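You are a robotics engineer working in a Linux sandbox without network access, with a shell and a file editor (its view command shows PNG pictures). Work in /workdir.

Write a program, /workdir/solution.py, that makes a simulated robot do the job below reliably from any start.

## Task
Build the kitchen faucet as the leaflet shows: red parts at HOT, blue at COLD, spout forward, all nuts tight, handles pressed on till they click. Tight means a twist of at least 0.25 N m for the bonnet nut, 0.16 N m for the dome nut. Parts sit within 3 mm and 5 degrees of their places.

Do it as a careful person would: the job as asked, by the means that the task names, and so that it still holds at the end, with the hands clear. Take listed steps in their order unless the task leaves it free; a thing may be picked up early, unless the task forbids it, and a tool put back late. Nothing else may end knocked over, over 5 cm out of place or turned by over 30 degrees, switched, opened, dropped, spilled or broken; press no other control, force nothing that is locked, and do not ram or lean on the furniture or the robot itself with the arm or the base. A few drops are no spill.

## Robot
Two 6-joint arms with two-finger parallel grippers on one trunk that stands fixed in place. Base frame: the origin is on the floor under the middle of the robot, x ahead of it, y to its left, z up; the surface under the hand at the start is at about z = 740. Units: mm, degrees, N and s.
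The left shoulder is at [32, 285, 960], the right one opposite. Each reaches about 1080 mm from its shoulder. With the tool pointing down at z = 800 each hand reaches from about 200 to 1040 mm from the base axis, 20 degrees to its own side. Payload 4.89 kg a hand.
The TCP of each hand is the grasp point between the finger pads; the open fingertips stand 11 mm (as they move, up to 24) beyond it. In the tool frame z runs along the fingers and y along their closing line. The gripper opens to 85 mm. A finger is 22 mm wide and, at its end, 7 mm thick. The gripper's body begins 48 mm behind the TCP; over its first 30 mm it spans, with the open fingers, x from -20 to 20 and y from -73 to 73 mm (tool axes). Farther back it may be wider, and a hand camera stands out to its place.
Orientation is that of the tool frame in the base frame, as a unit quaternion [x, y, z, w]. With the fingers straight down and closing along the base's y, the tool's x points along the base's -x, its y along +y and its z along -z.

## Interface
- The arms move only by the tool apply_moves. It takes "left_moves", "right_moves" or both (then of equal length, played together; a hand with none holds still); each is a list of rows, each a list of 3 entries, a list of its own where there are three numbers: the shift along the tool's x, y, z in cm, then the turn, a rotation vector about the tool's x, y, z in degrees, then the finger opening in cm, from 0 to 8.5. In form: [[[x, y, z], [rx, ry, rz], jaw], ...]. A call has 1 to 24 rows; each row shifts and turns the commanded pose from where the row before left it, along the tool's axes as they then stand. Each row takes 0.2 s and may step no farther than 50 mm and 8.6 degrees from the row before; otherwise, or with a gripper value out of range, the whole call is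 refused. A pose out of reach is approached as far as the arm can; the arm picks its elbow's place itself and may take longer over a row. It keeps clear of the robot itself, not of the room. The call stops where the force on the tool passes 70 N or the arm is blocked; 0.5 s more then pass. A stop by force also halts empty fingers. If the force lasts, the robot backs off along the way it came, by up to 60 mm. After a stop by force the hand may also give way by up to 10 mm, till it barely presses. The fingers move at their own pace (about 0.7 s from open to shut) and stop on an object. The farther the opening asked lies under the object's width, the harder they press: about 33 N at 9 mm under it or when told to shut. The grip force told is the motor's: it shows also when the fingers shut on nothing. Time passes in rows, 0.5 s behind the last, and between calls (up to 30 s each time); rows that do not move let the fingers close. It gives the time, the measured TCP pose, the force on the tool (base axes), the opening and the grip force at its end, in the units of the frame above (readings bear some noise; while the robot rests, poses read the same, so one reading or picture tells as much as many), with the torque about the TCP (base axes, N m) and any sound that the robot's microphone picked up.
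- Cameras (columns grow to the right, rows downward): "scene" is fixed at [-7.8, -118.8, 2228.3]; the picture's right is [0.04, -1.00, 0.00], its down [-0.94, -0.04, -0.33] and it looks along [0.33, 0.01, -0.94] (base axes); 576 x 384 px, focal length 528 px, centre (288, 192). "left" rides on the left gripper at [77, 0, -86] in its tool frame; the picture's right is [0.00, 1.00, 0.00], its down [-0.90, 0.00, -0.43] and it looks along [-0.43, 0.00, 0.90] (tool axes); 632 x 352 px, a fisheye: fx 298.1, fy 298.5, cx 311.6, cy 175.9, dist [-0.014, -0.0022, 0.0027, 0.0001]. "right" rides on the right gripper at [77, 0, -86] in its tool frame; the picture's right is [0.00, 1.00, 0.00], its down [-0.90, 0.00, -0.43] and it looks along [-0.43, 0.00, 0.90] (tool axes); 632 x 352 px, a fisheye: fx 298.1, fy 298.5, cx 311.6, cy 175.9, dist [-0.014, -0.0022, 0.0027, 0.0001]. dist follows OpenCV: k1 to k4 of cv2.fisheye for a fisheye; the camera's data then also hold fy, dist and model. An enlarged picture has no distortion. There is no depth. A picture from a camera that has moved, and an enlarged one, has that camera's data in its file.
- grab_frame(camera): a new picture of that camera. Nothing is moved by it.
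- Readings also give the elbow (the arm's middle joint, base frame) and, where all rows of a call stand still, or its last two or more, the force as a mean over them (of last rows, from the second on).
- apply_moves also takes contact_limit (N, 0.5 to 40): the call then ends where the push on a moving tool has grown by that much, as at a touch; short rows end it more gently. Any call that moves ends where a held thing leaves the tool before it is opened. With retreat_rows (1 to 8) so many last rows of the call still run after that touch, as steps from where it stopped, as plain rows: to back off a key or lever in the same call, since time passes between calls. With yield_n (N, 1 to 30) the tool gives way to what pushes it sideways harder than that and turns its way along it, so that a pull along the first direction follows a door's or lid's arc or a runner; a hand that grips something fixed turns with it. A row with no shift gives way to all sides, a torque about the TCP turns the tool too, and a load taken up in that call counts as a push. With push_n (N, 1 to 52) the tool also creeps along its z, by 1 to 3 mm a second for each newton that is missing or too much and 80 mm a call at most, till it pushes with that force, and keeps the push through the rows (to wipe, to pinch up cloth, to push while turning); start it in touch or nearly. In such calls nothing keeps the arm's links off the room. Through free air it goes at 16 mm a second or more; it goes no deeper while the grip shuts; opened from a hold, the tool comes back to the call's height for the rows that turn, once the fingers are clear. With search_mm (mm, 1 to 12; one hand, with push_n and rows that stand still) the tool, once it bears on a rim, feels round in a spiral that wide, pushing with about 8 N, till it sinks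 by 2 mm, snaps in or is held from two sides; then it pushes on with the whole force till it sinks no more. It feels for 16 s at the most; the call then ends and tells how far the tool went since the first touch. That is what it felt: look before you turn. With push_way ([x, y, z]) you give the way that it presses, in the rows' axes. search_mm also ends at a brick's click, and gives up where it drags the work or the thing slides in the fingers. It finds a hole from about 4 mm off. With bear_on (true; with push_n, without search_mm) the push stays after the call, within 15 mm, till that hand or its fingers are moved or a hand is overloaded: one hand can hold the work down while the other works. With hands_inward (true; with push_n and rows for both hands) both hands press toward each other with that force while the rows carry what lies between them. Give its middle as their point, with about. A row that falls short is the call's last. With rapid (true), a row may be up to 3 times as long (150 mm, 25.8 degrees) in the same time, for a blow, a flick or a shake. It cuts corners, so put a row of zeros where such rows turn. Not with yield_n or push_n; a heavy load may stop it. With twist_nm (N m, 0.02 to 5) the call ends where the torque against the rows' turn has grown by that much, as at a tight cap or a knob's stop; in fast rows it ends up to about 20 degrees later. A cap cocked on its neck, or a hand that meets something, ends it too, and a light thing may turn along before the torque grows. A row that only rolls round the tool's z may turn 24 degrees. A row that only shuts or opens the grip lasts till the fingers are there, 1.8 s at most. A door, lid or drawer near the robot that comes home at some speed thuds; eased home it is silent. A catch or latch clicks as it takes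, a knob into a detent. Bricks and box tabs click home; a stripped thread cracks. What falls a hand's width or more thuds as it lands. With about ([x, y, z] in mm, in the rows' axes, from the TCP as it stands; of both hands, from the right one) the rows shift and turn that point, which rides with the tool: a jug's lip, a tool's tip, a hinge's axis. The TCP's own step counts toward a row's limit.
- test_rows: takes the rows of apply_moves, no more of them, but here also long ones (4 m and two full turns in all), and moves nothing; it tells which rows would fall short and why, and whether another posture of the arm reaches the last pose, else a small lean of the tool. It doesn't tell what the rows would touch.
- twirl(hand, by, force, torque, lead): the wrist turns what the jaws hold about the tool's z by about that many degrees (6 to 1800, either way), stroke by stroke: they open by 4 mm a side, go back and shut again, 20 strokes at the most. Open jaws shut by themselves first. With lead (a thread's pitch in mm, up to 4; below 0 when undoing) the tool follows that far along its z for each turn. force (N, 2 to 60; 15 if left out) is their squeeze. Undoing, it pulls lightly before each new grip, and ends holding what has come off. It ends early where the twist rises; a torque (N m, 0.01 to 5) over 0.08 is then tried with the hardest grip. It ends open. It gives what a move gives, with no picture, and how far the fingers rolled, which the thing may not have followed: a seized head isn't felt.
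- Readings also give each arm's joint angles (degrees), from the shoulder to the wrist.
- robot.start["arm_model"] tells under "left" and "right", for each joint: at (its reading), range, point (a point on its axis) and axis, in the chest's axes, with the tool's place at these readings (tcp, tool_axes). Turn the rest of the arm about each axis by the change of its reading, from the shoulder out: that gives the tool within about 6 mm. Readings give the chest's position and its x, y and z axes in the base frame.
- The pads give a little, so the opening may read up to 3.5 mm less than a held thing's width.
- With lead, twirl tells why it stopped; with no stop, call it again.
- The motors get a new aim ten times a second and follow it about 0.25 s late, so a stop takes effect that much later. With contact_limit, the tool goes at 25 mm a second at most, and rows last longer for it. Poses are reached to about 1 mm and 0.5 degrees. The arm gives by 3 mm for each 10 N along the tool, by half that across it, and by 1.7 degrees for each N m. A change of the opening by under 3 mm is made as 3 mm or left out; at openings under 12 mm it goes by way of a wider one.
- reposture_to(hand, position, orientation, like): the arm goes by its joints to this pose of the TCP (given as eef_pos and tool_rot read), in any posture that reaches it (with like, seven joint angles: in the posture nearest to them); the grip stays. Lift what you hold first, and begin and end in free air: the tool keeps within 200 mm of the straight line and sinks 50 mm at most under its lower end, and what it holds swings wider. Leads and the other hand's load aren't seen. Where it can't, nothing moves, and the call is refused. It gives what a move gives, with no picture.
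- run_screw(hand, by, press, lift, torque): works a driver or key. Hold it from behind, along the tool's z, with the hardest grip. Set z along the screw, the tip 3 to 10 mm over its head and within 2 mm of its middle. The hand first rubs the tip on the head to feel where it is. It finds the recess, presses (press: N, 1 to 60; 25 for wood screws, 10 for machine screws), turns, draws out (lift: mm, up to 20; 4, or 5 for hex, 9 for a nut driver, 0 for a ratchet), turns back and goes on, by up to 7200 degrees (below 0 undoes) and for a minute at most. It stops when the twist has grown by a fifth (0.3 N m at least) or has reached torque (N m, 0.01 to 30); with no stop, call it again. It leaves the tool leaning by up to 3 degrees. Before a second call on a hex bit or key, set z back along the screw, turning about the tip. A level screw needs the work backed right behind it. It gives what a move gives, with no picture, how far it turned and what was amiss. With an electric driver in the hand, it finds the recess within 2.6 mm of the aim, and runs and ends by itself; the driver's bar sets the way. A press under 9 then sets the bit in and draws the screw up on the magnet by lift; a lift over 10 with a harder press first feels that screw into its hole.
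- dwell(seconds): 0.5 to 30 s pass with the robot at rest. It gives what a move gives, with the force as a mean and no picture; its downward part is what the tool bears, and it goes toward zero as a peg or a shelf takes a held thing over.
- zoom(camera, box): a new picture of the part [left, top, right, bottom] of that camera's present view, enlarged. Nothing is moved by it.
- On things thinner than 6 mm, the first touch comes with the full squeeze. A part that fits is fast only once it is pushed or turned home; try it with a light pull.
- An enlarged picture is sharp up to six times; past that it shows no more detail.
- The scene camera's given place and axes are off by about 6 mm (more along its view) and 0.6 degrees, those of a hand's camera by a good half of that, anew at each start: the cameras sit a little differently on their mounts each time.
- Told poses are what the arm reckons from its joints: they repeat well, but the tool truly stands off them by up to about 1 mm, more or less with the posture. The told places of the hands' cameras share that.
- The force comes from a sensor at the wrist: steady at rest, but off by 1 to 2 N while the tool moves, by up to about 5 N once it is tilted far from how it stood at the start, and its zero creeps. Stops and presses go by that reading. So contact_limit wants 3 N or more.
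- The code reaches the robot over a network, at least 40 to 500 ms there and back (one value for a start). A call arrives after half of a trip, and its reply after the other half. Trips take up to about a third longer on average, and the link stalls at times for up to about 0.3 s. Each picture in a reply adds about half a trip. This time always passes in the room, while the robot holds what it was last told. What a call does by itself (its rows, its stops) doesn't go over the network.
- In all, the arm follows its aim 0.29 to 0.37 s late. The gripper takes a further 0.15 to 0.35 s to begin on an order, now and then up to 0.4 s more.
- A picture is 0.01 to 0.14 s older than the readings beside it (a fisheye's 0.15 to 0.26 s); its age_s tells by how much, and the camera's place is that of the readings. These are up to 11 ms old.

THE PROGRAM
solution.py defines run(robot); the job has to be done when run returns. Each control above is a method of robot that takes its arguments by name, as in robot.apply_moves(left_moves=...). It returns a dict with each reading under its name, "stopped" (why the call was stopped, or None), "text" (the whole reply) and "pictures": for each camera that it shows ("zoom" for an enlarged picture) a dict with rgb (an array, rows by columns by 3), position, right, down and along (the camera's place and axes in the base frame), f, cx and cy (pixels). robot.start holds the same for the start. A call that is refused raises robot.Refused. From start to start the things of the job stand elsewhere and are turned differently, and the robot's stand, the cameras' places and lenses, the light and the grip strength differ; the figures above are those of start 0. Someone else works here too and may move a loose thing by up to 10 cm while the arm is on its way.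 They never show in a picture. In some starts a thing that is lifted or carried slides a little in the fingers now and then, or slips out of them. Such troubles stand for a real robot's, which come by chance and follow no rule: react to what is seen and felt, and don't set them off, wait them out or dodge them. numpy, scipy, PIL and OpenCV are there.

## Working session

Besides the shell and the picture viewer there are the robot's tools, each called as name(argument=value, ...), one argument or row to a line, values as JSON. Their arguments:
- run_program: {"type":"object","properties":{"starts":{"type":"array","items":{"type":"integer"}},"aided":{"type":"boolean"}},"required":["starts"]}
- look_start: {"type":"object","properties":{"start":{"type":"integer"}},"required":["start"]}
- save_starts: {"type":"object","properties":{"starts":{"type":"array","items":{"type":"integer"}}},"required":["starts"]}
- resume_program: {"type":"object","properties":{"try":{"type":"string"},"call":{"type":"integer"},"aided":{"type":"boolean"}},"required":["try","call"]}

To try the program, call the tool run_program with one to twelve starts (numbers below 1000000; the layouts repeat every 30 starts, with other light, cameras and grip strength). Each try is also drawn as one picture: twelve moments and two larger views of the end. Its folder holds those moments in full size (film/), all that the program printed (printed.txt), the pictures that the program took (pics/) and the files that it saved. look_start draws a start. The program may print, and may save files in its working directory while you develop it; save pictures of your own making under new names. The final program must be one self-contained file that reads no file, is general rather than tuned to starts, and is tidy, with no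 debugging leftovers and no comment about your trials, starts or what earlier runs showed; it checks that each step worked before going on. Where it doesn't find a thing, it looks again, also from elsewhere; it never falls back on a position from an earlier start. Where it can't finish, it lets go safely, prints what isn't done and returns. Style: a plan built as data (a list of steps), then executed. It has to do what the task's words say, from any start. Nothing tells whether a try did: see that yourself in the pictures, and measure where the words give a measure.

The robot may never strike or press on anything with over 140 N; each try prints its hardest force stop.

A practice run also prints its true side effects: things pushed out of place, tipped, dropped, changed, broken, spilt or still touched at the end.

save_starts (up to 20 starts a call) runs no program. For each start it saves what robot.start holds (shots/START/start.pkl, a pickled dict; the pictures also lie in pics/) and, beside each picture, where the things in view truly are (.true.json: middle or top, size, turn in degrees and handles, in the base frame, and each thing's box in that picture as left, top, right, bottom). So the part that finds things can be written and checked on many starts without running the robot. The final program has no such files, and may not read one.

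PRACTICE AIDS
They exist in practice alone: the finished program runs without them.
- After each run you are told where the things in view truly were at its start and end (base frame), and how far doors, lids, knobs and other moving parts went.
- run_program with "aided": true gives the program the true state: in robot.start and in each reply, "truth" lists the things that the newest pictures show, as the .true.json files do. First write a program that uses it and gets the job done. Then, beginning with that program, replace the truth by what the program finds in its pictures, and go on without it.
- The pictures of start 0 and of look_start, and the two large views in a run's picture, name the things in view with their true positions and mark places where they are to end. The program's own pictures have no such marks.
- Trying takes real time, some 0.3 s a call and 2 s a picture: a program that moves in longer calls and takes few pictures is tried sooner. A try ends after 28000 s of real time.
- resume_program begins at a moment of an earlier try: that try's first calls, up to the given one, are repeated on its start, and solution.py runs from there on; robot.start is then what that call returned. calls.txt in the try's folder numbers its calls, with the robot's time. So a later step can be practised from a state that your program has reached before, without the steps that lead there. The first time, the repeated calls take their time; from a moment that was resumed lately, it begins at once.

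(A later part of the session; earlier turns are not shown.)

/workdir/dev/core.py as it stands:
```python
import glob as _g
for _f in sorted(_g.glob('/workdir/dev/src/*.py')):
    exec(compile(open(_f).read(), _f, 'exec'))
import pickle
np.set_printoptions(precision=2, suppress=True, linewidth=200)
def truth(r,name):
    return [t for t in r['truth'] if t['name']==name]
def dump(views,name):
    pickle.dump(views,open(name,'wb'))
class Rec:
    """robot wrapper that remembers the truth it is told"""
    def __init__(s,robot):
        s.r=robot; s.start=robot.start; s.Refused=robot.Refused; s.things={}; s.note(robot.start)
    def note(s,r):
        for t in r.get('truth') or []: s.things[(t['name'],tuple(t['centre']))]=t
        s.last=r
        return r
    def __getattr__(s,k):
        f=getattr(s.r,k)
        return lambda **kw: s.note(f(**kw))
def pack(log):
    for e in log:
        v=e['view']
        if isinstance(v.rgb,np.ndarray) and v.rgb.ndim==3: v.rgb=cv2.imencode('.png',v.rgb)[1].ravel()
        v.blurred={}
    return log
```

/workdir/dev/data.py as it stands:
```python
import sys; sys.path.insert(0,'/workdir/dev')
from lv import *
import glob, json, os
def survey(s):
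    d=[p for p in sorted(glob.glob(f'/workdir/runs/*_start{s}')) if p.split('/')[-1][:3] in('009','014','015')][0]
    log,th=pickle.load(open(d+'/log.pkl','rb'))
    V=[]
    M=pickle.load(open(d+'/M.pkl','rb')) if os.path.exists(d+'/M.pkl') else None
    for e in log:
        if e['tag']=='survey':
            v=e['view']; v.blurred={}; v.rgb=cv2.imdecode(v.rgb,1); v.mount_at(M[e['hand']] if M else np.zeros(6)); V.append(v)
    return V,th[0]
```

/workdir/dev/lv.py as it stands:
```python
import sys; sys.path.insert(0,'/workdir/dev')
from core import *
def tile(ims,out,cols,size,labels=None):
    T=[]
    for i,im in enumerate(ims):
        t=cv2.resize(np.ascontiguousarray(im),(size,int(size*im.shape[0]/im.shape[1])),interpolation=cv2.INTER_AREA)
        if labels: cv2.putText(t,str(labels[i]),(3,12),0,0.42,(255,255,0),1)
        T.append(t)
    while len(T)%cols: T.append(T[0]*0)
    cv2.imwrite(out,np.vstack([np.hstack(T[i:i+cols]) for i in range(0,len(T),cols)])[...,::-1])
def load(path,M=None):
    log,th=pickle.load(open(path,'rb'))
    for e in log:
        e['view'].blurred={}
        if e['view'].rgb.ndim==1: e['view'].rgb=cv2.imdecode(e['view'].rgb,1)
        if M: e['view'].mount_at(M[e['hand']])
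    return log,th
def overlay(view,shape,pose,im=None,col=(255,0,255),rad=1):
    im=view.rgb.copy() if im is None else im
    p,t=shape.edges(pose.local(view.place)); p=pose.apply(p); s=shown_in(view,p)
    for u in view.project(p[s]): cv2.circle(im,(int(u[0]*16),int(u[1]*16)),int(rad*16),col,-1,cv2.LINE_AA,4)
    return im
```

```bash
cd /workdir; cat dev/src/00_head.py dev/src/10_hand.py
```

```text
"""Builds the kitchen faucet as its leaflet shows.

Lengths are in mm, angles in degrees, forces in N; places are in the base frame.
"""
import functools
import heapq
import itertools
from dataclasses import dataclass, field

import cv2
import numpy as np
from scipy import ndimage
from scipy.optimize import least_squares
from scipy.spatial.transform import Rotation

TABLE = 740.0
UP = np.array([0.0, 0.0, 1.0])
DOWNWARD = np.diag([-1.0, 1.0, -1.0])


class Setback(Exception):
    """Something did not work out; the step may be tried again."""


# ---------------------------------------------------------------- geometry

def turn(vector):
    """Rotation matrix of a rotation vector."""
    return Rotation.from_rotvec(np.asarray(vector, float), degrees=True).as_matrix()


def turn_of(matrix):
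    return Rotation.from_matrix(matrix).as_rotvec(degrees=True)


def unit(vector):
    vector = np.asarray(vector, float)
    return vector / np.maximum(np.linalg.norm(vector, axis=-1, keepdims=True), 1e-9)


def wrap(angle):
    return (angle + 180.0) % 360.0 - 180.0


def heading(vector):
    return np.degrees(np.arctan2(vector[..., 1], vector[..., 0]))


def angle_between(a, b):
    return np.degrees(np.arccos(np.clip(np.sum(unit(a) * unit(b), -1), -1.0, 1.0)))


def swing(a, b, short=0.0):
    """The least rotation that takes direction a to direction b, or to within short of it."""
    axis = np.cross(a, b)
    if np.linalg.norm(axis) < 1e-6:
        axis = np.cross(a, [0.6, 0.48, 0.64])
    return turn(unit(axis) * max(angle_between(a, b) - short, 0.0))


def at(place, z):
    return np.array([place[0], place[1], z], float)


def gap(a, b):
    """Level distance between places."""
    return np.linalg.norm(np.asarray(a)[..., :2] - np.asarray(b)[..., :2], axis=-1)


def ramp(values, start, end):
    return np.clip((values - start) / (end - start), 0.0, 1.0)


def subdivided(line, step):
    """The points of a line, with more between them so that none is over a step from the next."""
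    pieces = [np.linspace(a, b, int(np.linalg.norm(b - a) / step) + 1, endpoint=False) for a, b in zip(line, line[1:])]
    return np.vstack(pieces + [line[-1:]])


def level_grid(middle, half_x, half_y, step, z, yaw=0.0):
    """Points of a level rectangle, rows along its x and columns along its y."""
    x, y = np.meshgrid(np.arange(-half_x, half_x + 1e-6, step), np.arange(-half_y, half_y + 1e-6, step),
                       indexing="ij")
    return at(middle, z) + np.stack([x, y, np.zeros_like(x)], -1) @ turn(UP * yaw).T


def tool(yaw=0.0, lean=0.0):
    """Tool axes with the fingers down; a lean swings their tips away from the camera's side."""
    return turn(UP * yaw) @ turn([0.0, -lean, 0.0]) @ DOWNWARD


def yaw_of(axes):
    """How far tool axes are turned about the vertical, whatever their lean."""
    x, z = axes[..., 0], axes[..., 2]
    return heading(-x - x[..., 2:] * (z - UP) / np.maximum(1 - z[..., 2:], 1e-6))


@dataclass
class Pose:
    """Place and axes of a tool or of a shape's foot; match is how well pictures bore it out."""
    place: np.ndarray
    axes: np.ndarray = field(default_factory=lambda: np.eye(3))
    match: float = 0.0

    @property
    def axis(self):
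        return self.axes[:, 2]

    @property
    def tilt(self):
        return angle_between(self.axis, UP)

    def apply(self, points):
        return self.place + np.asarray(points, float) @ self.axes.T

    def local(self, points):
        return (points - self.place) @ self.axes

    def carrying(self, inner):
        """A pose that is given in this one's axes, in the base frame."""
        return Pose(self.apply(inner.place), self.axes @ inner.axes, inner.match)

    def relative(self, outer):
        """A pose of the base frame in this one's axes."""
        return Pose(self.local(outer.place), self.axes.T @ outer.axes, outer.match)

    def moved(self, twist):
        return Pose(self.place + twist[:3], turn(np.degrees(twist[3:])) @ self.axes, self.match)


# ---------------------------------------------------------------- pictures

CAMERA_PLACE = np.array([76.7, 0.0, -86.1])
CAMERA_AXES = turn([0.0, -25.5, 0.0]) @ np.array([[0.0, -1.0, 0.0], [1.0, 0.0, 0.0], [0.0, 0.0, 1.0]])


def sample(image, pixels):
    pixels = pixels.astype(np.float32)
    return cv2.remap(image, pixels[..., 0], pixels[..., 1], cv2.INTER_LINEAR, borderMode=cv2.BORDER_REPLICATE)


class View:
    """An enlarged picture of a hand camera, with the hand's pose and opening."""

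    def __init__(self, picture, opening, mount):
        self.rgb = np.asarray(picture["rgb"])
        self.focal = picture["f"]
        self.middle = np.array([picture["cx"], picture["cy"]]) - 0.5
        u, _, v = np.linalg.svd(np.array([picture[key] for key in ("right", "down", "along")]).T)
        self.tool_axes = u @ v @ CAMERA_AXES.T
        self.tool_place = np.array(picture["position"]) - self.tool_axes @ CAMERA_PLACE
        self.opening = opening
        self.blurred = {}
        self.mount_at(mount)

    def smoothed(self, sigma):
        """The picture's square root, which evens out light and shade, blurred by about sigma."""
        level = round(2 * np.log2(sigma))
        if level not in self.blurred:
            self.blurred[level] = cv2.GaussianBlur(np.sqrt(self.rgb + np.float32(10)), (0, 0), 2 ** (level / 2))
        return self.blurred[level]

    def mount_at(self, mount):
        """Places the camera on the tool, given its shift and turn from the drawing."""
        self.place = self.tool_place + self.tool_axes @ (CAMERA_PLACE + mount[:3])
        self.axes = self.tool_axes @ turn(mount[3:]) @ CAMERA_AXES

    def project(self, points):
        local = (points - self.place) @ self.axes
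        return self.middle + self.focal * local[..., :2] / np.maximum(local[..., 2:], 1e-3)

    def on_level(self, pixels, z):
        """Where the rays through the pixels meet the height z."""
        flat = (np.asarray(pixels, float) - self.middle) / self.focal
        rays = np.concatenate([flat, np.ones_like(flat[..., :1])], -1) @ self.axes.T
        return self.place + rays * (z - self.place[2]) / rays[..., 2:]


# ---------------------------------------------------------------- hands

def tip_length(opening):
    """How far the fingertips stand beyond the TCP."""
    return float(np.interp(opening, [10, 20, 30, 40, 50, 60, 70, 85],
                           [24.6, 24.4, 23.8, 22.8, 21.2, 19.2, 16.5, 11.1]))


class Hand:
    """One arm with its gripper and camera. held is the pose of its load in the tool's axes."""

    def __init__(self, robot, name):
        self.robot, self.name = robot, name
        self.side = 1.0 if name == "left" else -1.0
        self.lens = robot.start["pictures"][name]
        self.base = np.array(robot.start["arm_model"][name]["point"][0])
        self.mount = np.zeros(6)
        self.jaw = 85.0
        self.load = self.held = None
        self.read(robot.start)

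    def read(self, reply):
        self.place = np.array(reply[self.name + "_eef_pos"], float)
        self.axes = Rotation.from_quat(reply[self.name + "_tool_rot"]).as_matrix()
        self.opening = reply[self.name + "_opening"]
        return reply

    @property
    def pose(self):
        return Pose(self.place, self.axes)

    @property
    def gripping(self):
        return self.opening > self.jaw + 1.0

    def wrist(self, places, axes):
        """The wrist's middle, its distance from the arm's base, and the heading of the arm's plane."""
        wrists = places - 142.0 * axes[..., 2]
        radius = gap(wrists, self.base)
        return wrists, radius, heading(wrists - self.base) + self.side * np.degrees(np.arcsin(np.minimum(133 / radius, 1)))

    def twist(self, places, axes):
        """How far the wrist stands from the middle of its range."""
        return wrap(yaw_of(axes) - self.wrist(places, axes)[2])

    def strain(self, places, axes):
        """A cost that rises toward the arm's limits; above 20 they are probably passed."""
        wrists, radius, _ = self.wrist(places, axes)
        tilt, twist = angle_between(axes[..., 2], -UP), np.abs(self.twist(places, axes))
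        spares = [(radius - np.interp(wrists[..., 2], [900, 1000], [280, 215])) / 25, (905 - radius) / 50,
                  (169 - 0.4 * tilt - twist) / 25]
        return sum(2 * ramp(spare, 1, 0) + 25 * (spare < 0) - 10 * np.minimum(spare, 0) for spare in spares)

    def between(self, start, end, places, shares):
        """Tool axes on the way between two poses, such that the wrist stays within its range."""
        twists = [self.twist(pose.place, pose.axes) for pose in (start, end)]
        upright = [turn(-UP * yaw_of(pose.axes)) @ pose.axes for pose in (start, end)]
        tilt = turn_of(upright[0].T @ upright[1])
        planes = np.array([self.wrist(pose.place, pose.axes)[2] - self.wrist(pose.place, DOWNWARD)[2]
                           for pose in (start, end)])
        yaws = self.wrist(places, DOWNWARD)[2] + np.interp(shares, [0, 1], twists + planes)
        return turn(yaws[:, None] * UP) @ upright[0] @ turn(shares[:, None] * tilt)

    def rows(self, stops, stride, swivel=8.0):
        """Rows that lead straight from each pose of stops to the next."""
        rows, last = [], self.pose
        for stop in stops:
            shift, spin = stop.place - last.place, turn_of(last.axes.T @ stop.axes)
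            count = int(np.ceil(max(np.linalg.norm(shift) / stride, np.linalg.norm(spin) / swivel, 0.5)))
            for k in range(count):
                axes = last.axes @ turn(spin * k / count)
                rows.append([(shift @ axes / count / 10).tolist(), (spin / count).tolist(), self.jaw / 10])
            last = stop
        return rows

    def reaches(self, stops):
        sparse = stops[:-2:len(stops) // 14 + 1] + stops[-2:]
        try:
            reply = self.robot.test_rows(**{self.name + "_moves": self.rows(sparse, 1000.0, 170.0)})
        except self.robot.Refused:
            return False
        return "fall short" not in reply["text"]

    def play(self, rows, **options):
        for first in range(0, len(rows), 24):
            reply = self.read(self.robot.apply_moves(**{self.name + "_moves": rows[first:first + 24]}, **options))
            if self.load and not self.gripping:
                raise Setback(f"the {self.load.name} slipped out of the {self.name} hand")
            if reply["stopped"]:
                break
        return reply

    def still(self, count):
        return [[[0, 0, 0], [0, 0, 0], self.jaw / 10]] * count

    def follow(self, stops, stride=45.0):
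        """Moves through free air and comes to rest at the last pose."""
        reply = self.play(self.rows(stops, stride) + self.still(2))
        if reply["stopped"]:
            raise Setback(f"the {self.name} hand was stopped: {reply['stopped']}")
        if np.linalg.norm(self.place - stops[-1].place) > 6:
            raise Setback(f"the {self.name} hand fell short")

    def shift(self, vector, stride=20.0):
        self.follow([Pose(self.place + vector, self.axes)], stride)

    def feel(self, vector, limit=4.0):
        """Moves slowly till a touch; tells whether there was one."""
        rows = self.rows([Pose(self.place + vector, self.axes)], 4.0)
        return bool(self.play(rows, contact_limit=limit)["stopped"])

    def set_jaw(self, opening):
        self.jaw = float(np.clip(opening, 0.0, 85.0))
        self.play(self.still(1))

    def look(self, point, radius):
        """An enlarged picture that shows about that radius round a point."""
        axes = self.axes @ turn(self.mount[3:]) @ CAMERA_AXES
        local = (point - self.place - self.axes @ (CAMERA_PLACE + self.mount[:3])) @ axes
        off_axis = np.arctan2(np.hypot(*local[:2]), local[2])
        middle = np.array([self.lens["cx"], self.lens["cy"]]) + self.lens["f"] * off_axis * unit(local[:2])
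        half = max(self.lens["f"] * np.arctan(radius / np.linalg.norm(local)), 52.0)
        size = np.array(self.lens["rgb"].shape[1::-1])
        half = np.minimum(half, size / 2)
        middle = np.clip(middle, half, size - half)
        box = [int(round(edge)) for edge in (*(middle - half), *(middle + half))]
        picture = self.robot.zoom(camera=self.name, box=box)["pictures"]["zoom"]
        view = View(picture, self.opening, self.mount)
        self.place, self.axes = view.tool_place, view.tool_axes
        return view
```

```bash
cd /workdir; cat dev/src/20_shapes.py dev/src/25_parts.py
```

```text
# ---------------------------------------------------------------- shapes and their fit to pictures

def directions(count):
    """Unit vectors spread evenly over the sphere, from the top down."""
    z, angles = np.linspace(1, -1, count), 2.39996 * np.arange(count)
    return np.stack([np.sqrt(1 - z ** 2) * np.cos(angles), np.sqrt(1 - z ** 2) * np.sin(angles), z], -1)


class Shape:
    """A turned part.

    outline: its section as (radius, height), from the foot outward and up.
    circles: the sharp edges and colour borders that show in pictures.
    tube: points (x, y, z, radius) along a pipe that is joined to it.
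    """
    GRAIN = 0.1

    def __init__(self, outline, circles, tube=(), spacing=2.0):
        self.outline = np.array(outline, float)
        self.circles, self.spacing = circles, spacing
        self.radius, self.height = self.outline.max(0)
        section = np.zeros((int(self.height / self.GRAIN) + 3, int(self.radius / self.GRAIN) + 3), np.uint8)
        cv2.fillPoly(section, [np.round(self.outline / self.GRAIN + [0, 1]).astype(np.int32)], 1)
        self.section = cv2.erode(section, np.ones((5, 5))) > 0
        self.tube = np.array(tube, float).reshape(-1, 4)
        self.skeleton = np.vstack([[0, 0, self.height / 2], subdivided(self.tube, 8.0)[:, :3]])

    @functools.lru_cache
    def surface(self, step):
        """Points all over the shape, about a step apart."""
        section = subdivided(np.vstack([self.outline, self.outline[:1]]), step)
        angles = np.linspace(0, 2 * np.pi, int(2 * np.pi * self.radius / step), endpoint=False)
        points = [np.stack(np.broadcast_arrays(r * np.cos(angles), r * np.sin(angles), z), -1) for r, z in section]
        ball = directions(int(1000 / step ** 2))
        return np.vstack(points + [core[:3] + core[3] * ball for core in subdivided(self.tube, 2 * step)])

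    def contains(self, points):
        rows = np.clip(points[..., 2] / self.GRAIN + 1, 0, self.section.shape[0] - 1).astype(int)
        columns = np.hypot(points[..., 0], points[..., 1]) / self.GRAIN
        inside = self.section[rows, np.minimum(columns, self.section.shape[1] - 1).astype(int)]
        for a, b in zip(self.tube, self.tube[1:]):
            share = np.clip((points - a[:3]) @ (b - a)[:3] / np.sum((b - a)[:3] ** 2), 0, 1)[..., None]
            nearest = a + share * (b - a)
            inside |= np.linalg.norm(points - nearest[..., :3], axis=-1) < nearest[..., 3] - 0.7
        return inside

    def edges(self, eye):
        """Points and tangents of the edges that show from a place, all in the shape's axes."""
        points, tangents = [], []
        for radius, z in self.circles:
            angles = np.linspace(0, 2 * np.pi, max(16, int(2 * np.pi * radius / self.spacing)), endpoint=False)
            cos, sin = np.cos(angles), np.sin(angles)
            points.append(np.stack([radius * cos, radius * sin, np.full_like(cos, z)], -1))
            tangents.append(np.stack([-sin, cos, 0 * cos], -1))
        walls = [(np.array([0, 0, a[1], a[0]]), np.array([0, 0, b[1], b[0]]))
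                 for a, b in zip(self.outline, self.outline[1:]) if b[1] - a[1] > 2.5 and a[0] == b[0]]
        for a, b in walls + list(zip(self.tube, self.tube[1:])):
            along = unit((b - a)[:3])
            count = max(1, int(np.linalg.norm((b - a)[:3]) / self.spacing))
            core = a + (b - a) * ((np.arange(count) + 0.5) / count)[:, None]
            toward = eye - core[0, :3]
            toward -= along * (toward @ along)
            sine = core[:, 3:] / max(np.linalg.norm(toward), 1e-6)
            if sine.max() < 0.9:
                for way in (1, -1):
                    outward = sine * unit(toward) + way * np.sqrt(1 - sine ** 2) * np.cross(along, unit(toward))
                    points.append(core[:, :3] + core[:, 3:] * outward)
                    tangents.append(np.tile(along, (count, 1)))
        points, tangents = np.concatenate(points), np.concatenate(tangents)
        sight = points[:, None] + unit(eye - points)[:, None] * np.geomspace(0.4, 70, 26)[:, None]
        shown = ~self.contains(sight).any(1)
        return points[shown], tangents[shown]


def finger_boxes(opening):
    """The gripper as boxes (low corner, high corner) in the tool's axes."""
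    tip, half = tip_length(opening), opening / 2
    right = [([-11.5, half, tip - 40], [11.5, half + 7.5, tip]),
             ([-11.5, half + 7, tip - 45], [11.5, half + 15.5, tip - 7]),
             ([-19.5, half + 4, -60], [19.5, min(half + 30, 73), tip - 36])]
    left = [([a[0], -b[1], a[2]], [b[0], -a[1], b[2]]) for a, b in right]
    return np.array(right + left + [([-38, -64, -110], [30, 64, -50])])


def shown_in(view, points, margin=1.0):
    """Which points lie in the picture and not behind the gripper."""
    pixels = view.project(points)
    shown = np.all((pixels > 3) & (pixels < np.array(view.rgb.shape[1::-1]) - 4), axis=-1)
    eye = (view.place - view.tool_place) @ view.tool_axes
    rays = (points - view.place) @ view.tool_axes
    rays = np.where(np.abs(rays) < 1e-6, 1e-6, rays)
    for low, high in finger_boxes(view.opening):
        a, b = (low - margin - eye) / rays, (high + margin - eye) / rays
        enter, leave = np.minimum(a, b).max(-1), np.maximum(a, b).min(-1)
        shown &= ~((enter < leave) & (enter < 1) & (leave > 0))
    return shown


def edge_profiles(shape, pose, views, offsets):
    """Edge strength across every shown edge point, and how each point moves with a twist of the pose."""
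    strengths, slopes = [], []
    step = offsets[1] - offsets[0]
    for view in views:
        points, tangents = shape.edges(pose.local(view.place))
        points, tangents = pose.apply(points), tangents @ pose.axes.T
        shown = shown_in(view, points)
        if not shown.any():
            continue
        points, tangents = points[shown], tangents[shown]
        across = unit(np.cross(tangents, points - view.place))
        pixel = np.linalg.norm(pose.place - view.place) / view.focal
        image = view.smoothed(max(0.9, 0.8 * step / pixel))
        lines = points[:, None] + across[:, None] * offsets[:, None]
        colours = sum(sample(image, view.project(lines + shift * pixel * tangents[:, None]))
                      for shift in (-2.5, 0.0, 2.5)) / 3
        change = np.linalg.norm(np.gradient(colours, axis=1), axis=-1) * max(1.0, pixel / step)
        strengths.append(change / (change + 0.1))
        slopes.append(np.hstack([across, np.cross(points - pose.place, across)]))
    if not strengths:
        return np.zeros((1, len(offsets))), np.zeros((1, 6))
    return np.concatenate(strengths), np.concatenate(slopes)


def ridges(strengths, width):
    """Keeps what stands out from its neighbourhood, so that smooth shading counts for nothing."""
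    return strengths - ndimage.grey_opening(strengths, size=(1, width))


LEVEL = np.eye(6)[:2]
SHIFT = np.eye(6)[:3]
FREE = np.eye(6)


def slide(shape, pose, views, reach, freedom=LEVEL):
    """The best shift of a pose within reach, along the directions in freedom."""
    step = max(0.25, reach / (14 if len(freedom) < 3 else 7))
    offsets = np.arange(-1.5 * reach - 2 * step, 1.5 * reach + 2.1 * step, step)
    strengths, slopes = edge_profiles(shape, pose, views, offsets)
    strengths = ridges(strengths, 7)
    grid = np.array(list(itertools.product(np.arange(-reach, reach + 1e-6, step), repeat=len(freedom))))
    shifts = grid @ freedom[:, :3]
    columns = np.round((slopes[:, :3] @ shifts.T - offsets[0]) / step).astype(int)
    scores = np.take_along_axis(strengths, np.clip(columns, 0, len(offsets) - 1), 1).mean(0)
    return Pose(pose.place + shifts[scores.argmax()], pose.axes, float(scores.max()))


def refine(shape, pose, views, freedom=LEVEL, windows=(1.2, 0.8, 0.5, 0.35)):
    """Draws a pose onto the nearest edges, moving it only by the twists in freedom."""
    damping = np.diag(np.abs(freedom) @ [0.02, 0.02, 0.02, 20, 20, 20])
    pixel = min(np.linalg.norm(pose.place - view.place) / view.focal for view in views)
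    for window in windows:
        window = max(window, 1.2 * pixel)
        offsets = np.linspace(-3 * window, 3 * window, 31)
        strengths, slopes = edge_profiles(shape, pose, views, offsets)
        peaks = (strengths >= ndimage.maximum_filter1d(strengths, 3, axis=1)) * ridges(strengths, 21)
        peaks[:, [0, -1]] = 0
        slopes, twist, rows = slopes @ freedom.T, np.zeros(len(freedom)), np.arange(len(peaks))
        for _ in range(8):
            pulls = peaks * np.exp(-0.5 * ((offsets - (slopes @ twist)[:, None]) / window) ** 2)
            best = pulls.argmax(1)
            before, on, after = (strengths[rows, np.clip(best + k, 0, 30)] for k in (-1, 0, 1))
            fraction = 0.5 * (after - before) / np.maximum(2 * on - before - after, 1e-6)
            targets = offsets[best] + np.clip(fraction, -0.5, 0.5) * (offsets[1] - offsets[0])
            errors = targets - slopes @ twist
            weights = pulls[rows, best] / (1 + (2 * errors / window) ** 2)
            twist = np.linalg.solve(slopes.T * weights @ slopes + damping, slopes.T * weights @ targets)
        pose = pose.moved(twist @ freedom)
    pose.match = float(np.mean((peaks[rows, best] > 0.2) & (np.abs(errors) < window)))
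    return pose


# ---------------------------------------------------------------- the parts

WASHER = Shape([(3.9, 0), (9.7, 0), (9.7, 5.9), (3.9, 5.9)], [(3.9, 0), (9.7, 0), (9.7, 5.9), (3.9, 5.9)], spacing=1.2)
CARTRIDGE = Shape(
    [(0, 0), (8.5, 0), (10, 1.5), (10, 14), (13.5, 14), (13.5, 17), (7, 17), (7, 31), (6, 32), (4, 32), (4, 43.5),
     (2.8, 45), (0, 45)],
    [(10, 1.5), (13.5, 14), (13.5, 17), (7, 17), (7, 31), (6, 32), (2.8, 45)], spacing=1.5)
BONNET = Shape([(17, 0), (19.5, 0), (19.5, 14), (18.5, 15), (8, 15), (8, 12), (15.5, 12), (15.5, 1.5)],
               [(19.5, 0), (19.5, 14), (18.5, 15), (8, 15), (8, 12), (17, 0), (15.5, 1.5)])
COVER = Shape([(23, 0), (24.7, 0), (24.7, 31.5), (20.6, 35.5), (7.8, 35.5), (7.8, 33), (21.5, 33), (21.5, 1.5)],
              [(24.7, 0), (24.7, 31.5), (20.6, 35.5), (7.8, 35.5), (23, 0), (21.5, 1.5)])
HANDLE = Shape([(0, 0), (12, 0), (12, 6), (22.5, 6), (22.5, 22), (18, 26), (0, 26)],
               [(22.5, 6), (22.5, 11), (22.5, 17), (22.5, 22), (18, 26), (12, 26), (12, 0), (12, 6)])
RING = Shape([(11.7, 0), (18, 0), (18, 4), (11.7, 4)], [(11.7, 0), (18, 0), (18, 4), (11.7, 4)])
DOME = Shape([(12, 0), (18, 0), (18, 16), (14, 20.5), (8, 22.3), (0, 23), (0, 12), (10.5, 12), (10.5, 1.5)],
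             [(18, 0), (18, 16), (12, 0), (10.5, 1.5)])
SPOUT = Shape([(11.7, 0), (19, 0), (19, 30), (11.7, 30)], [(11.7, 0), (19, 0), (19, 30), (11.7, 30)],
              tube=[(19, 0, 15, 8), (45, 0, 15, 8), (140, 0, 64.6, 8), (158, 0, 63, 8), (165, 0, 56.5, 8),
                    (165, 0, 44, 8), (165, 0, 43.9, 10.5), (165, 0, 31, 10.5)])
VALVE = Shape([(0, 0), (14.8, 0), (14.8, 22.4), (13.5, 24), (11.8, 24), (10.6, 22.6), (10.6, 4), (0, 4)],
              [(14.8, 22.4), (13.5, 24), (11.8, 24), (10.6, 22.6)], spacing=1.5)
POST = Shape([(0, 0), (11, 0), (11, 36.5), (9.4, 37), (9.4, 46), (8, 48), (0, 48)], [(9.4, 46), (8, 48)], spacing=1.2)
STEM = Shape([(0, 26), (7, 26), (7, 31), (6, 32), (4, 32), (4, 43.5), (2.8, 45), (0, 45)],
             [(7, 31), (6, 32), (2.8, 45)], spacing=1.0)
```

```bash
cd /workdir; cat dev/src/28_chart.py dev/src/30_calib.py
```

```text
# ---------------------------------------------------------------- the chart of the table

GREEN, GREY, WOOD, BRASS, RED, BLUE, BLACK, SEEN = range(8)


def chroma(rgb):
    """Redness, blueness and lightness on a logarithmic scale."""
    red, green, blue = np.moveaxis(np.log(rgb + np.float32(6)), -1, 0)
    return np.stack([red - green, blue - green, green], -1)


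def colour_classes(view):
    """How far each pixel belongs to each colour, judged against the green table round it."""
    seen = unhidden(view)
    values = chroma(cv2.GaussianBlur(view.rgb, (0, 0), 0.6))
    table = np.median(values[(values[..., 0] < -0.07) & (values[..., 2] > 3.8) & (seen > 0)], axis=0)
    values = values - table
    red, blue, light = np.moveaxis(values, -1, 0)
    for _ in range(2):
        bare = (seen * (red + blue < 0.08) * (np.abs(red - blue) < 0.25) * (light > -1.0)).astype(np.float32)
        nearby = cv2.stackBlur(np.dstack([bare[..., None] * values, bare]), (121, 121))
        red, blue, light = np.moveaxis(values - nearby[..., :3] / (nearby[..., 3:] + 0.02), -1, 0)
    plain = ramp(red - blue, 0.5, 0.36) * ramp(blue, 0.35, 0.25)
    classes = [
        ramp(red + blue, 0.11, 0.06) * plain,
        ramp(red + blue, 0.06, 0.11) * plain * ramp(light, -1.0, -0.7),
        ramp(red - blue, 0.36, 0.5) * ramp(red, 0.9, 0.7) * ramp(blue, -0.7, -0.5),
        ramp(blue, -0.5, -0.8) * ramp(red, 1.1, 0.8),
        ramp(red, 0.65, 0.9),
        ramp(blue, 0.25, 0.45),
        ramp(red + blue, 0.02, 0.1) * plain * ramp(light, -0.55, -0.9),
        np.ones_like(light)]
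    return np.stack(classes, -1).astype(np.float32) * seen[..., None]


def unhidden(view):
    """A mask of the pixels that the gripper leaves free."""
    mask = np.ones(view.rgb.shape[:2], np.uint8)
    for low, high in finger_boxes(view.opening):
        corners = np.array(list(itertools.product(*zip(np.maximum(low - 3, [-99, -99, -70]), high + 3))))
        pixels = view.project(view.tool_place + corners @ view.tool_axes.T)
        cv2.fillConvexPoly(mask, cv2.convexHull(np.clip(pixels, -9000, 9000).astype(np.int32)), 0)
    return mask


def band(inner, outer):
    return lambda x, y: (np.hypot(x, y) >= inner) & (np.hypot(x, y) <= outer)


def patch(middle_x, middle_y, half_x, half_y):
    return lambda x, y: (np.abs(x - middle_x) <= half_x) & (np.abs(y - middle_y) <= half_y)


def frame(half_x, half_y, width):
    outer, inner = patch(0, 0, half_x + width, half_y + width), patch(0, 0, half_x, half_y)
    return lambda x, y: outer(x, y) & ~inner(x, y)


class Chart:
    """The colours of several views, laid onto level planes and fused."""

    def __init__(self, views):
        self.views = views
        self.classes = [colour_classes(view) for view in views]

    def colours(self, points):
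        """Colour classes at points (rows, columns, 3); views from straight above count most."""
        total = np.zeros(points.shape[:2] + (SEEN + 1,), np.float32)
        for view, classes in zip(self.views, self.classes):
            pixels = view.project(points).astype(np.float32)
            weight = np.exp(-np.linalg.norm((points - view.place)[..., :2], axis=-1) / 45).astype(np.float32)
            for first in (0, 4):
                total[..., first:first + 4] += weight[..., None] * cv2.remap(
                    classes[..., first:first + 4], pixels[..., 0], pixels[..., 1], cv2.INTER_LINEAR)
        return total / np.maximum(total[..., SEEN:], 1e-5)

    def search(self, pattern, z, yaws, extent, allowed):
        """The pose of a flat pattern at the height z, first roughly anywhere and then finely."""
        middle, half, step, spin = at([600, 0], z), (500, 720), 6.0, 6.0
        for _ in range(2):
            grid = level_grid(middle, *half, step, z)
            colours = self.colours(grid)
            barred, best = ~allowed(grid), None
            for yaw in np.arange(yaws[0], yaws[1] + 0.1, spin):
                scores = correlate(colours, pattern, step, extent, yaw) - barred
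                if best is None or scores.max() > best.match:
                    best = Pose(grid.reshape(-1, 3)[scores.argmax()], turn(UP * yaw), float(scores.max()))
            yaw = heading(best.axes[:, 0])
            middle, half, step, spin, yaws = best.place, (extent + 14,) * 2, 2.0, 1.0, (yaw - 5, yaw + 5)
        return best


def correlate(colours, pattern, step, extent, yaw=0.0):
    """Scores a pattern, a list of (region, {colour: weight}), at every point of a grid."""
    half = step * np.ceil(extent / step)
    x, y, _ = np.moveaxis(level_grid([0, 0], half, half, step, 0.0, -yaw), -1, 0)
    kernels = {}
    for region, weights in pattern:
        inside = region(x, y).astype(np.float32)
        for colour, weight in weights.items():
            kernels[colour] = kernels.get(colour, 0) + inside * (weight / max(float(inside.sum()), 1.0))
    return sum(cv2.filter2D(colours[..., colour], -1, kernel, borderType=cv2.BORDER_CONSTANT)
               for colour, kernel in kernels.items())


# ---------------------------------------------------------------- camera calibration

BLOCK_TOP = TABLE + 36.0
WORDS = {"HOT": np.float32([1.0, -1.3, 0.3]), "COLD": np.float32([-1.0, 0.0, 1.0])}


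def letters(view, word, place, yaw):
    """Pixels of the middles of a word's letters in reading order, or None."""
    step = 0.2
    grid = level_grid(place, 22, 52, step, BLOCK_TOP, yaw)
    patch = sample(view.rgb, view.project(grid)).astype(np.float32)
    patch /= np.percentile(patch, 70, axis=(0, 1))
    ink = cv2.GaussianBlur(patch @ WORDS[word], (0, 0), 1.0)
    ink -= np.median(ink)
    inked = (ink > 0.5 * cv2.dilate(ink, np.ones((17, 17)))) & (ink > 0.35 * np.percentile(ink, 97.5))
    count, labels, stats, middles = cv2.connectedComponentsWithStats(inked.astype(np.uint8))
    found = [k for k in range(1, count) if 25 < stats[k, cv2.CC_STAT_AREA] * step ** 2 < 200
             and 10 < stats[k, cv2.CC_STAT_HEIGHT] * step < 25]
    if len(found) != len(word):
        return None
    found.sort(key=lambda k: -middles[k, 0])
    return view.project(np.array([grid[labels == k].mean(0) for k in found]))


def solve_mount(sightings):
    """The camera's mount that makes all sightings (view, word, pixels) of the letters agree.

    Gives the mount, the letters' places by word, and the misfit.
    """
    def places(view, pixels, mount):
        view.mount_at(mount)
        return view.on_level(pixels, BLOCK_TOP)

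    def means(mount):
        return {word: np.mean([places(v, p, mount) for v, w, p in sightings if w == word], 0) for word in WORDS}

    def misfit(mount):
        mean = means(mount)
        errors = [(places(v, p, mount) - mean[w])[:, :2].ravel() for v, w, p in sightings]
        return np.concatenate(errors + [mount * [0.02, 0.02, 0.01, 0.2, 0.2, 0.2]])

    result = least_squares(misfit, np.zeros(6))
    result = least_squares(misfit, result.x, loss="soft_l1", f_scale=0.2)
    return result.x, means(result.x), float(np.sqrt(np.mean(result.fun ** 2)))
```

```bash
cd /workdir; cat dev/src/35_room.py; cat dev/t_room.py
```

```text
# ---------------------------------------------------------------- what stands where

@dataclass(frozen=True, eq=False)
class Part:
    """A kind of part.

    wall: width, lowest and highest level of the wall that is gripped.
    bite: the fingertips' level in a straight grip.
    pattern: its colours from above, at the given level.
    """
    name: str
    shape: Shape
    count: int
    wall: tuple
    bite: float
    level: float
    pattern: list
    reversible: bool = False


def coloured_parts(word, colour):
    return (Part(word + " handle", HANDLE, 1, (45.0, 6, 22), 8.0, 26,
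                 [(band(0, 10), {colour: 1.0}), (band(15, 21), {GREY: 0.2, GREEN: -0.5, BRASS: -1.5})]),
            Part(word + " cartridge", CARTRIDGE, 1, (14.0, 17, 31), 20.0, 26,
                 [(band(0, 7), {colour: 1.1}), (band(0, 14), {BRASS: 0.6, GREY: -0.6}), (band(19, 24), {BRASS: -1.0})]))


HOT_HANDLE, HOT_CARTRIDGE = coloured_parts("hot", RED)
COLD_HANDLE, COLD_CARTRIDGE = coloured_parts("cold", BLUE)
BONNET_NUT = Part("bonnet nut", BONNET, 2, (39.0, 0, 14), 4.0, 16,
                  [(band(10, 18), {BRASS: 1.0}), (band(0, 6), {RED: -0.5, BLUE: -0.5}), (band(24, 28), {BRASS: -1.0})])
VALVE_COVER = Part("valve cover", COVER, 2, (49.4, 0, 31), 15.0, 34,
                   [(band(10, 17), {GREY: 0.4, BLACK: 0.3}), (band(19, 24), {GREY: 0.5, BLACK: 0.4}),
                    (band(0, 6), {BLACK: 0.2}), (band(33, 39), {GREEN: 0.8, WOOD: 0.8}), (band(0, 9), {SEEN: -0.8})])
DOME_NUT = Part("dome nut", DOME, 1, (36.0, 0, 16), 4.0, 16,
                [(band(0, 8), {GREY: 0.5, BLACK: 0.3}), (band(9, 16), {GREY: 0.5, BLACK: 0.3}),
                 (band(21, 27), {GREY: -1.0})])
SLIP_RING = Part("slip ring", RING, 2, (36.0, 0, 4), 0.4, 6,
                 [(band(12.5, 17), {GREY: 1.0}), (band(0, 8), {GREY: -0.7}), (band(21, 26), {GREY: -0.7})], True)
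SEAT_WASHER = Part("seat washer", WASHER, 2, (19.4, 0, 6), 3.0, 6,
                   [(band(0, 8), {BLACK: 1.1, GREY: 0.6}), (band(13, 18), {BLACK: -1.0, GREY: -1.0})], True)
SWING_SPOUT = Part("swing spout", SPOUT, 1, (17.9, 0, 0), 0.0, 45,
                   [(patch(0, 0, 80, 10), {GREY: 1.3}), (patch(0, 28, 80, 6), {GREY: -1.3}),
                    (patch(0, -28, 80, 6), {GREY: -1.3})])
TURNED_PARTS = (HOT_HANDLE, COLD_HANDLE, HOT_CARTRIDGE, COLD_CARTRIDGE, BONNET_NUT, SLIP_RING, VALVE_COVER, DOME_NUT,
                SEAT_WASHER)

BODY_PATTERN = [(patch(0, 0, 73, 158), {GREEN: -1.0, WOOD: -1.0}), (frame(60, 145, 13), {GREY: 0.5}),
                (frame(77, 162, 12), {GREEN: 0.5}), (patch(-51, 99, 8, 26), {RED: 0.5}),
                (patch(-51, -99, 8, 26), {BLUE: 0.5})]
BOARD_PATTERN = [(frame(26, 122, 8), {WOOD: 0.5}), (patch(0, 0, 34, 130), {WOOD: 0.5, GREEN: -1.0}),
                 (frame(34, 130, 8), {WOOD: -0.8})]
REST_PATTERN = [(frame(100, 22, 8), {WOOD: 0.5}), (patch(0, 0, 108, 30), {WOOD: 0.5, GREEN: -1.0}),
                (frame(108, 30, 8), {WOOD: -0.8})]
LEAFLET_PATTERN = [(patch(12, 0, 12, 210), {GREY: 0.5, GREEN: -0.5}), (patch(-8, 0, 8, 210), {GREEN: 0.3, GREY: -0.3}),
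                   (patch(12, 220, 12, 10), {GREEN: 0.2}), (patch(12, -220, 12, 10), {GREEN: 0.2})]

SEATS = {"HOT": (0.0, 100.0), "POST": (0.0, 0.0), "COLD": (0.0, -100.0)}
DECK = TABLE + 50.0
BLOCKS = {"body": [(0, 0, 75, 160, 36), (0, 0, 30, 130, 50)],
          "board": [(0, 0, 34, 130, 6), (0, 0, 9.5, 130, 15)],
          "rest": [(0, 0, 108, 30, 12), (-87.5, 0, 15, 16, 46), (77.5, 0, 10.5, 10.5, 35)],
          "leaflet": [(97, 0, 97 - 12 * k, 210, 33 * (k + 1)) for k in range(8)]}


@dataclass(eq=False)
class Thing:
    """A loose part where it was seen; part is None where it is not known which."""
    part: Part
    pose: Pose


def disc(radius):
    return cv2.getStructuringElement(cv2.MORPH_ELLIPSE, (2 * radius + 1, 2 * radius + 1))


class Terrain:
    """A height map of the table top with a grain of 1 mm."""
    CORNER = np.array([0.0, -900.0])

    def __init__(self, heights=None):
        self.heights = np.full((1300, 1800), TABLE, np.float32) if heights is None else heights

    def cells(self, points):
        cells = np.clip(points[..., :2] - self.CORNER + 0.5, 0, np.array(self.heights.shape) - 1).astype(int)
        return cells[..., 0], cells[..., 1]

    def under(self, points):
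        return self.heights[self.cells(np.asarray(points, float))]

    def add(self, points):
        np.maximum.at(self.heights, self.cells(points), points[..., 2].astype(np.float32))

    def widened(self, margin):
        return Terrain(cv2.dilate(self.heights, disc(margin)))


class Room:
    """The furniture, the loose parts and the parts that are mounted."""

    def __init__(self):
        self.furniture, self.loose, self.mounted = {}, [], []
        self.ground, self.inset = Terrain(), Terrain()

    def seat(self, name, z=DECK):
        return at(self.furniture["body"].apply([*SEATS[name], 0.0]), z)

    def clear_of(self, name, points, margin):
        if name not in self.furniture:
            return np.ones(points.shape[:-1], bool)
        x, y, _ = np.moveaxis(self.furniture[name].local(points), -1, 0)
        middle_x, middle_y, half_x, half_y, _ = BLOCKS[name][0]
        return ~patch(middle_x, middle_y, half_x + margin, half_y + margin)(x, y)

    def read_furniture(self, chart):
        self.furniture = {}

        def find(name, pattern, z, yaws, extent, allowed):
            pose = chart.search(pattern, z, yaws, extent, allowed)
            if pose.match > 0.45:
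                self.furniture[name] = pose

        find("body", BODY_PATTERN, BLOCK_TOP, (-60, 60), 196, lambda grid: grid[..., 0] > 250)
        if "body" not in self.furniture:
            raise Setback("the faucet body is not seen")
        find("board", BOARD_PATTERN, TABLE + 7, (-90, 84), 146, lambda grid: self.clear_of("body", grid, 20))
        find("rest", REST_PATTERN, TABLE + 12, (-90, 84), 124, lambda grid: self.clear_of("board", grid, 20))
        find("leaflet", LEAFLET_PATTERN, TABLE, (-48, 48), 232, lambda grid: grid[..., 0] > self.seat("POST")[0])
        self.ground = Terrain()
        for name, pose in self.furniture.items():
            for x, y, half_x, half_y, height in BLOCKS[name]:
                self.ground.add(level_grid(pose.apply([x, y, 0]), half_x, half_y, 0.7, TABLE + height,
                                           heading(pose.axes[:, 0])))
        grid = level_grid([649, 0], 648, 898, 4.0, TABLE + 10)
        colours = chart.colours(grid)
        bulky = (colours[..., GREEN] + colours[..., WOOD] < 0.4) & self.clear_of("body", grid, 16)
        bulky = ndimage.binary_opening(bulky, disc(8), border_value=1) | ~self.clear_of("leaflet", grid, 0)
        regions, _ = ndimage.label(~bulky)
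        table = regions == np.bincount(regions[~bulky]).argmax()
        inset = 4.0 * ndimage.distance_transform_edt(table & (grid[..., 0] < self.seat("POST")[0] + 330))
        self.inset = Terrain(cv2.resize(inset, self.ground.heights.shape[::-1]))

    def missing(self, part):
        return part.count - sum(thing.part is part for thing in self.mounted)

    def read_parts(self, chart):
        """Finds the parts that are still loose, and whatever else lies about."""
        grid = level_grid([600, 0], 480, 700, 2.0, TABLE)
        free = self.inset.under(grid) > 8
        for name in SEATS:
            free &= np.linalg.norm((grid - self.seat(name))[..., :2], axis=-1) > 32
        grid[..., 2] = np.minimum(cv2.medianBlur(self.ground.under(grid), 5), DECK)
        grid[..., 2][~self.clear_of("board", grid, 4)] = TABLE + 12
        self.loose = []

        def strike(pose, shape):
            for point in pose.apply(shape.skeleton):
                free[np.linalg.norm((grid - point)[..., :2], axis=-1) < shape.radius + 7] = False

        def peaks(scores, least):
            while True:
                best = np.unravel_index(np.argmax(scores * free), scores.shape)
                if scores[best] * free[best] < least:
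                    return
                yield Pose(at(grid[best], self.support(grid[best])), match=float(scores[best]))

        if self.missing(SWING_SPOUT):
            pose = self.find_spout(chart)
            if pose.match > 0.4:
                self.loose.append(Thing(SWING_SPOUT, pose))
        for thing in self.loose + self.mounted:
            strike(thing.pose, thing.part.shape)
        layers = {level: chart.colours(grid + UP * level) for level in {part.level for part in TURNED_PARTS}}
        for part in TURNED_PARTS:
            scores = correlate(layers[part.level], part.pattern, 2.0, 40)
            for pose in itertools.islice(peaks(scores, 0.45), self.missing(part)):
                self.loose.append(Thing(part, pose))
                strike(pose, part.shape)
        anything = [(band(0, 9), {SEEN: 1.0, GREEN: -1.0, WOOD: -1.0}), (band(34, 40), {SEEN: -1.0, GREEN: 1.0, WOOD: 1.0})]
        for pose in itertools.islice(peaks(correlate(layers[16], anything, 2.0, 40), 0.4), 5):
            self.loose.append(Thing(None, pose))
            strike(pose, COVER)

    def support(self, place):
        return float(np.percentile(self.ground.under(level_grid(place, 8, 8, 2.0, TABLE)), 70))

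    def find_spout(self, chart):
        """The spout's pose that lays its middle line on metal in all views."""
        bar = chart.search(SWING_SPOUT.pattern, TABLE + 40, (-90, 84), 90,
                           lambda grid: self.clear_of("body", grid, 8) & (self.inset.under(grid) > 25))
        near = sorted(zip(chart.views, chart.classes), key=lambda pair: gap(pair[0].place, bar.place))[:5]
        metals = [classes[..., GREY] + 0.5 * (classes[..., BLACK] + 1 - classes[..., SEEN]) for _, classes in near]
        angles = np.radians(np.arange(0, 360, 45))
        rim = [[15.5 * np.cos(angle), 15.5 * np.sin(angle), z] for angle in angles for z in (4, 26)]
        points = np.vstack([SPOUT.skeleton[1:], rim])

        def fit(pose, sigma):
            blurred = [cv2.GaussianBlur(metal, (0, 0), sigma) for metal in metals]

            def moved(twist):
                return pose.moved(twist * [1, 1, 1, 0.02, 0.01, 0.01])

            def misfit(twist):
                placed = moved(twist).apply(points)
                return np.concatenate([1 - ndimage.map_coordinates(image, view.project(placed).T[::-1], order=1, cval=0.5)
                                       for (view, _), image in zip(near, blurred)])

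            result = least_squares(misfit, np.zeros(6), max_nfev=30)
            return Pose(moved(result.x).place, moved(result.x).axes, 1 - float(result.fun.mean()))

        fits = []
        for yaw, roll in itertools.product((0, 180), (-80, 0, 80)):
            axes = bar.axes @ turn(UP * yaw) @ turn([roll, 0, 0]) @ turn([0, 12, 0])
            pose = Pose(at(bar.place, TABLE + (35 if roll == 0 else 20)) - axes @ [75, 0, 36], axes)
            for sigma in (7.0, 3.5, 1.5):
                pose = fit(pose, sigma)
            fits.append(pose)
        return max(fits, key=lambda pose: pose.match)
import sys; sys.path.insert(0,'/workdir/dev')
from data import *
import time
NAMES={'body':'faucet body','board':'washer board','rest':'spout rest','leaflet':'leaflet'}
def check(V,th,s):
    t=time.time(); C=Chart(V); R=Room(); R.read_furniture(C); t1=time.time(); R.read_parts(C); t2=time.time()
    out=[]
    for k,p in R.furniture.items():
        T=[t for t in th if t['name']==NAMES[k]]
        c=p.apply([96.5,0,0]) if k=='leaflet' else p.place
        out.append(f"{k} {p.match:.2f}"+(f" d{gap(c,T[0]['centre']):.0f} a{wrap(heading(p.axes[:,0])-T[0]['yaw']-90):.0f}" if T else ''))
    o2=[]
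    for x in R.loose:
        if x.part is None: o2.append(f'STRAY {x.pose.place} {x.pose.match:.2f}'); continue
        T=[t for t in th if t['name']==x.part.name]
        if x.part is SWING_SPOUT:
            o2.append(f"spout {x.pose.match:.2f} d{(x.pose.apply([78,0,36.5])-T[0]['centre']).round()} tilt {x.pose.tilt:.0f}/{T[0]['tilt']} a{wrap(heading(x.pose.axes[:,0])-T[0]['yaw']+90):.0f}")
        else:
            d=min(gap(x.pose.place,t['centre']) for t in T); o2.append(f"{x.part.name[:6]} {x.pose.match:.2f}"+(f" !!{d:.0f}" if d>12 else ''))
    print(s,f'{t1-t:.1f}+{t2-t1:.1f}s',len(R.loose),'; '.join(out),'\n    ','; '.join(o2),flush=True)
    return C,R
if __name__=='__main__':
    for s in map(int,sys.argv[1:]):
        V,th=survey(s); check(V,th,s)
```

```bash
cd /workdir; cat solution.py; ls runs/010_start0 runs/011_start0 runs/012_start0 runs/009_start3; cat dev/lib0.py | head -150; cat t4.py | head -120
```

```text
import sys
sys.path.insert(0,'/workdir/dev')
from core import *
def run(robot):
    robot=Rec(robot)
    L,R=Hand(robot,'left'),Hand(robot,'right')
    L.move([430,430,1080],tool()); H=R; H.set_jaw(0)
    for name,p,d in (('body',[700,-100,785],[-70,0,0]),('board',[470,60,774.5],[-85,0,0]),('rest',[600,-350,772],[0,-60,0])):
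        if name=='body': p=[650,-100,785]; d=[-30,0,0]
        if name=='board': p=[440,-30,772]; d=[-50,0,0]
        H.move(at(p,900),tool()); H.move(p); r=H.move(np.array(p)+d,stride=3,contact_limit=35); print(name,H.place,H.force,r['stopped'])
        H.move(p); H.move(at(p,900))
    R.move([430,-430,1080],tool())
    r=robot.grab_frame(camera='scene'); print([(t['name'],t['centre'],t['yaw']) for t in r['truth'] if t['name'] in('faucet body','washer board','spout rest','leaflet')])
runs/009_start3:
M.pkl
calls.txt
film
film.png
log.pkl
pics
printed.txt
solution.py

runs/010_start0:
calls.txt
film
film.png
log.pkl
pics
printed.txt
solution.py

runs/011_start0:
calls.txt
film
film.png
log.pkl
pics
printed.txt
solution.py

runs/012_start0:
calls.txt
film
film.png
log.pkl
pics
printed.txt
solution.py
import numpy as np, pickle, time, os
from scipy.spatial.transform import Rotation as Rot
np.set_printoptions(precision=2, suppress=True, linewidth=200)
DOWN=np.diag([-1.,1.,-1.])
def rz(a): return Rot.from_euler('z',a,degrees=True).as_matrix()
def ry(a): return Rot.from_euler('y',a,degrees=True).as_matrix()
def rx(a): return Rot.from_euler('x',a,degrees=True).as_matrix()
def down(yaw=0): return rz(yaw)@DOWN
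class Arm:
    def __init__(s,robot,h):
        s.robot=robot; s.h=h; s.jaw=85.; s.take(robot.start)
    def take(s,r):
        h=s.h; s.r=r
        s.p=np.array(r[h+'_eef_pos']); s.R=Rot.from_quat(r[h+'_tool_rot']).as_matrix()
        s.F=np.array(r[h+'_wrist_force']); s.T=np.array(r[h+'_ft_torque']); s.open=r[h+'_opening']; s.gf=r[h+'_grasp_force']
        return r
    def rows(s,ways,step=45.,turn=8.):
        p,R=s.p.copy(),s.R.copy(); rows=[]
        for (q,Q,jaw) in ways:
            q=np.array(q,float); Q=R if Q is None else Q
            rv=Rot.from_matrix(R.T@Q).as_rotvec(degrees=True)
            n=int(max(1,np.ceil(np.linalg.norm(q-p)/step),np.ceil(np.linalg.norm(rv)/turn)))
            d=(q-p)/n; dR=Rot.from_rotvec(rv/n,degrees=True).as_matrix()
            if jaw is not None: s.jaw=jaw
            for i in range(n):
                rows.append([(R.T@d/10).tolist(),(rv/n).tolist(),s.jaw/10]); R=R@dR
            p=q
        return rows
    def play(s,rows,**kw):
        for i in range(0,len(rows),24):
            r=s.take(s.robot.apply_moves(**{s.h+'_moves':rows[i:i+24]},**kw))
            if r['stopped']: print('STOPPED',r['stopped']); break
        return r
    def go(s,p,R=None,jaw=None,step=45.,**kw):
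        return s.play(s.rows([(p,R,jaw)],step=step),**kw)
    def still(s,n=1,jaw=None,**kw):
        if jaw is not None: s.jaw=jaw
        return s.play([[[0,0,0],[0,0,0],s.jaw/10]]*n,**kw)
    def show(s,tag=''):
        print(tag,s.h,'t',s.r['time_s'],'p',s.p,'F',s.F,'T',s.T,'open',s.open,'gf',s.gf,'stop',s.r['stopped'])
    def cam(s):
        a=np.arctan2(0.4323,0.9018)
        C=np.array([[0,1,0],[-np.cos(a),0,-np.sin(a)],[-np.sin(a),0,np.cos(a)]]).T
        return s.p+s.R@np.array([77,0,-86.]), s.R@C
    def pix(s,X):
        c,C=s.cam(); v=C.T@(np.array(X,float)-c)
        r=np.hypot(v[0],v[1]); th=np.arctan2(r,v[2]); td=th*(1-0.014*th**2-0.0022*th**4+0.0027*th**6)
        return np.array([311.6,175.9])+298.3*td*v[:2]/max(r,1e-9), np.linalg.norm(v)
    def zoom(s,X,half):
        u,d=s.pix(X); h=half/d*298.; w=h*632/352
        box=[max(0,u[0]-w),max(0,u[1]-h),min(632,u[0]+w),min(352,u[1]+h)]
        return s.robot.zoom(camera=s.h,box=[int(round(b)) for b in box])
def truth(r,name):
    return [t for t in r['truth'] if t['name']==name]
import sys, glob; sys.path.insert(0,'dev')
from lv import *
d='runs/009_start9'; M=pickle.load(open(d+'/M.pkl','rb')); log,(things,_)=load(d+'/log.pkl',M)
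def rect(v,X,z,half,step,grid):
    G=level_grid(X,half,half,step,z); im=sample(v.rgb,v.project(G)).copy()
    n=int(round(grid/step))
    for k in range(0,im.shape[0],n): im[k,::4]=(255,0,255); im[::4,k]=(255,0,255)
    return im
E=[e for e in log if e['tag']=='post' and e['hand']=='left']
ims=[rect(E[0]['view'],E[0]['X'],816,20,0.07,5),rect(E[1]['view'],E[1]['X'],816,20,0.07,5),rect(E[2]['view'],E[2]['X'],838,20,0.07,5)]
e=[e for e in log if e['tag']=='part' and e['thing']['name']=='valve cover'][0]
ims.append(rect(e['view'],e['thing']['centre'],775.5,30,0.1,5))
tile(ims,'pics/a.png',4,475)
tile([e['view'].rgb for e in log if e['tag']=='spout'],'pics/b.png',3,500)
```

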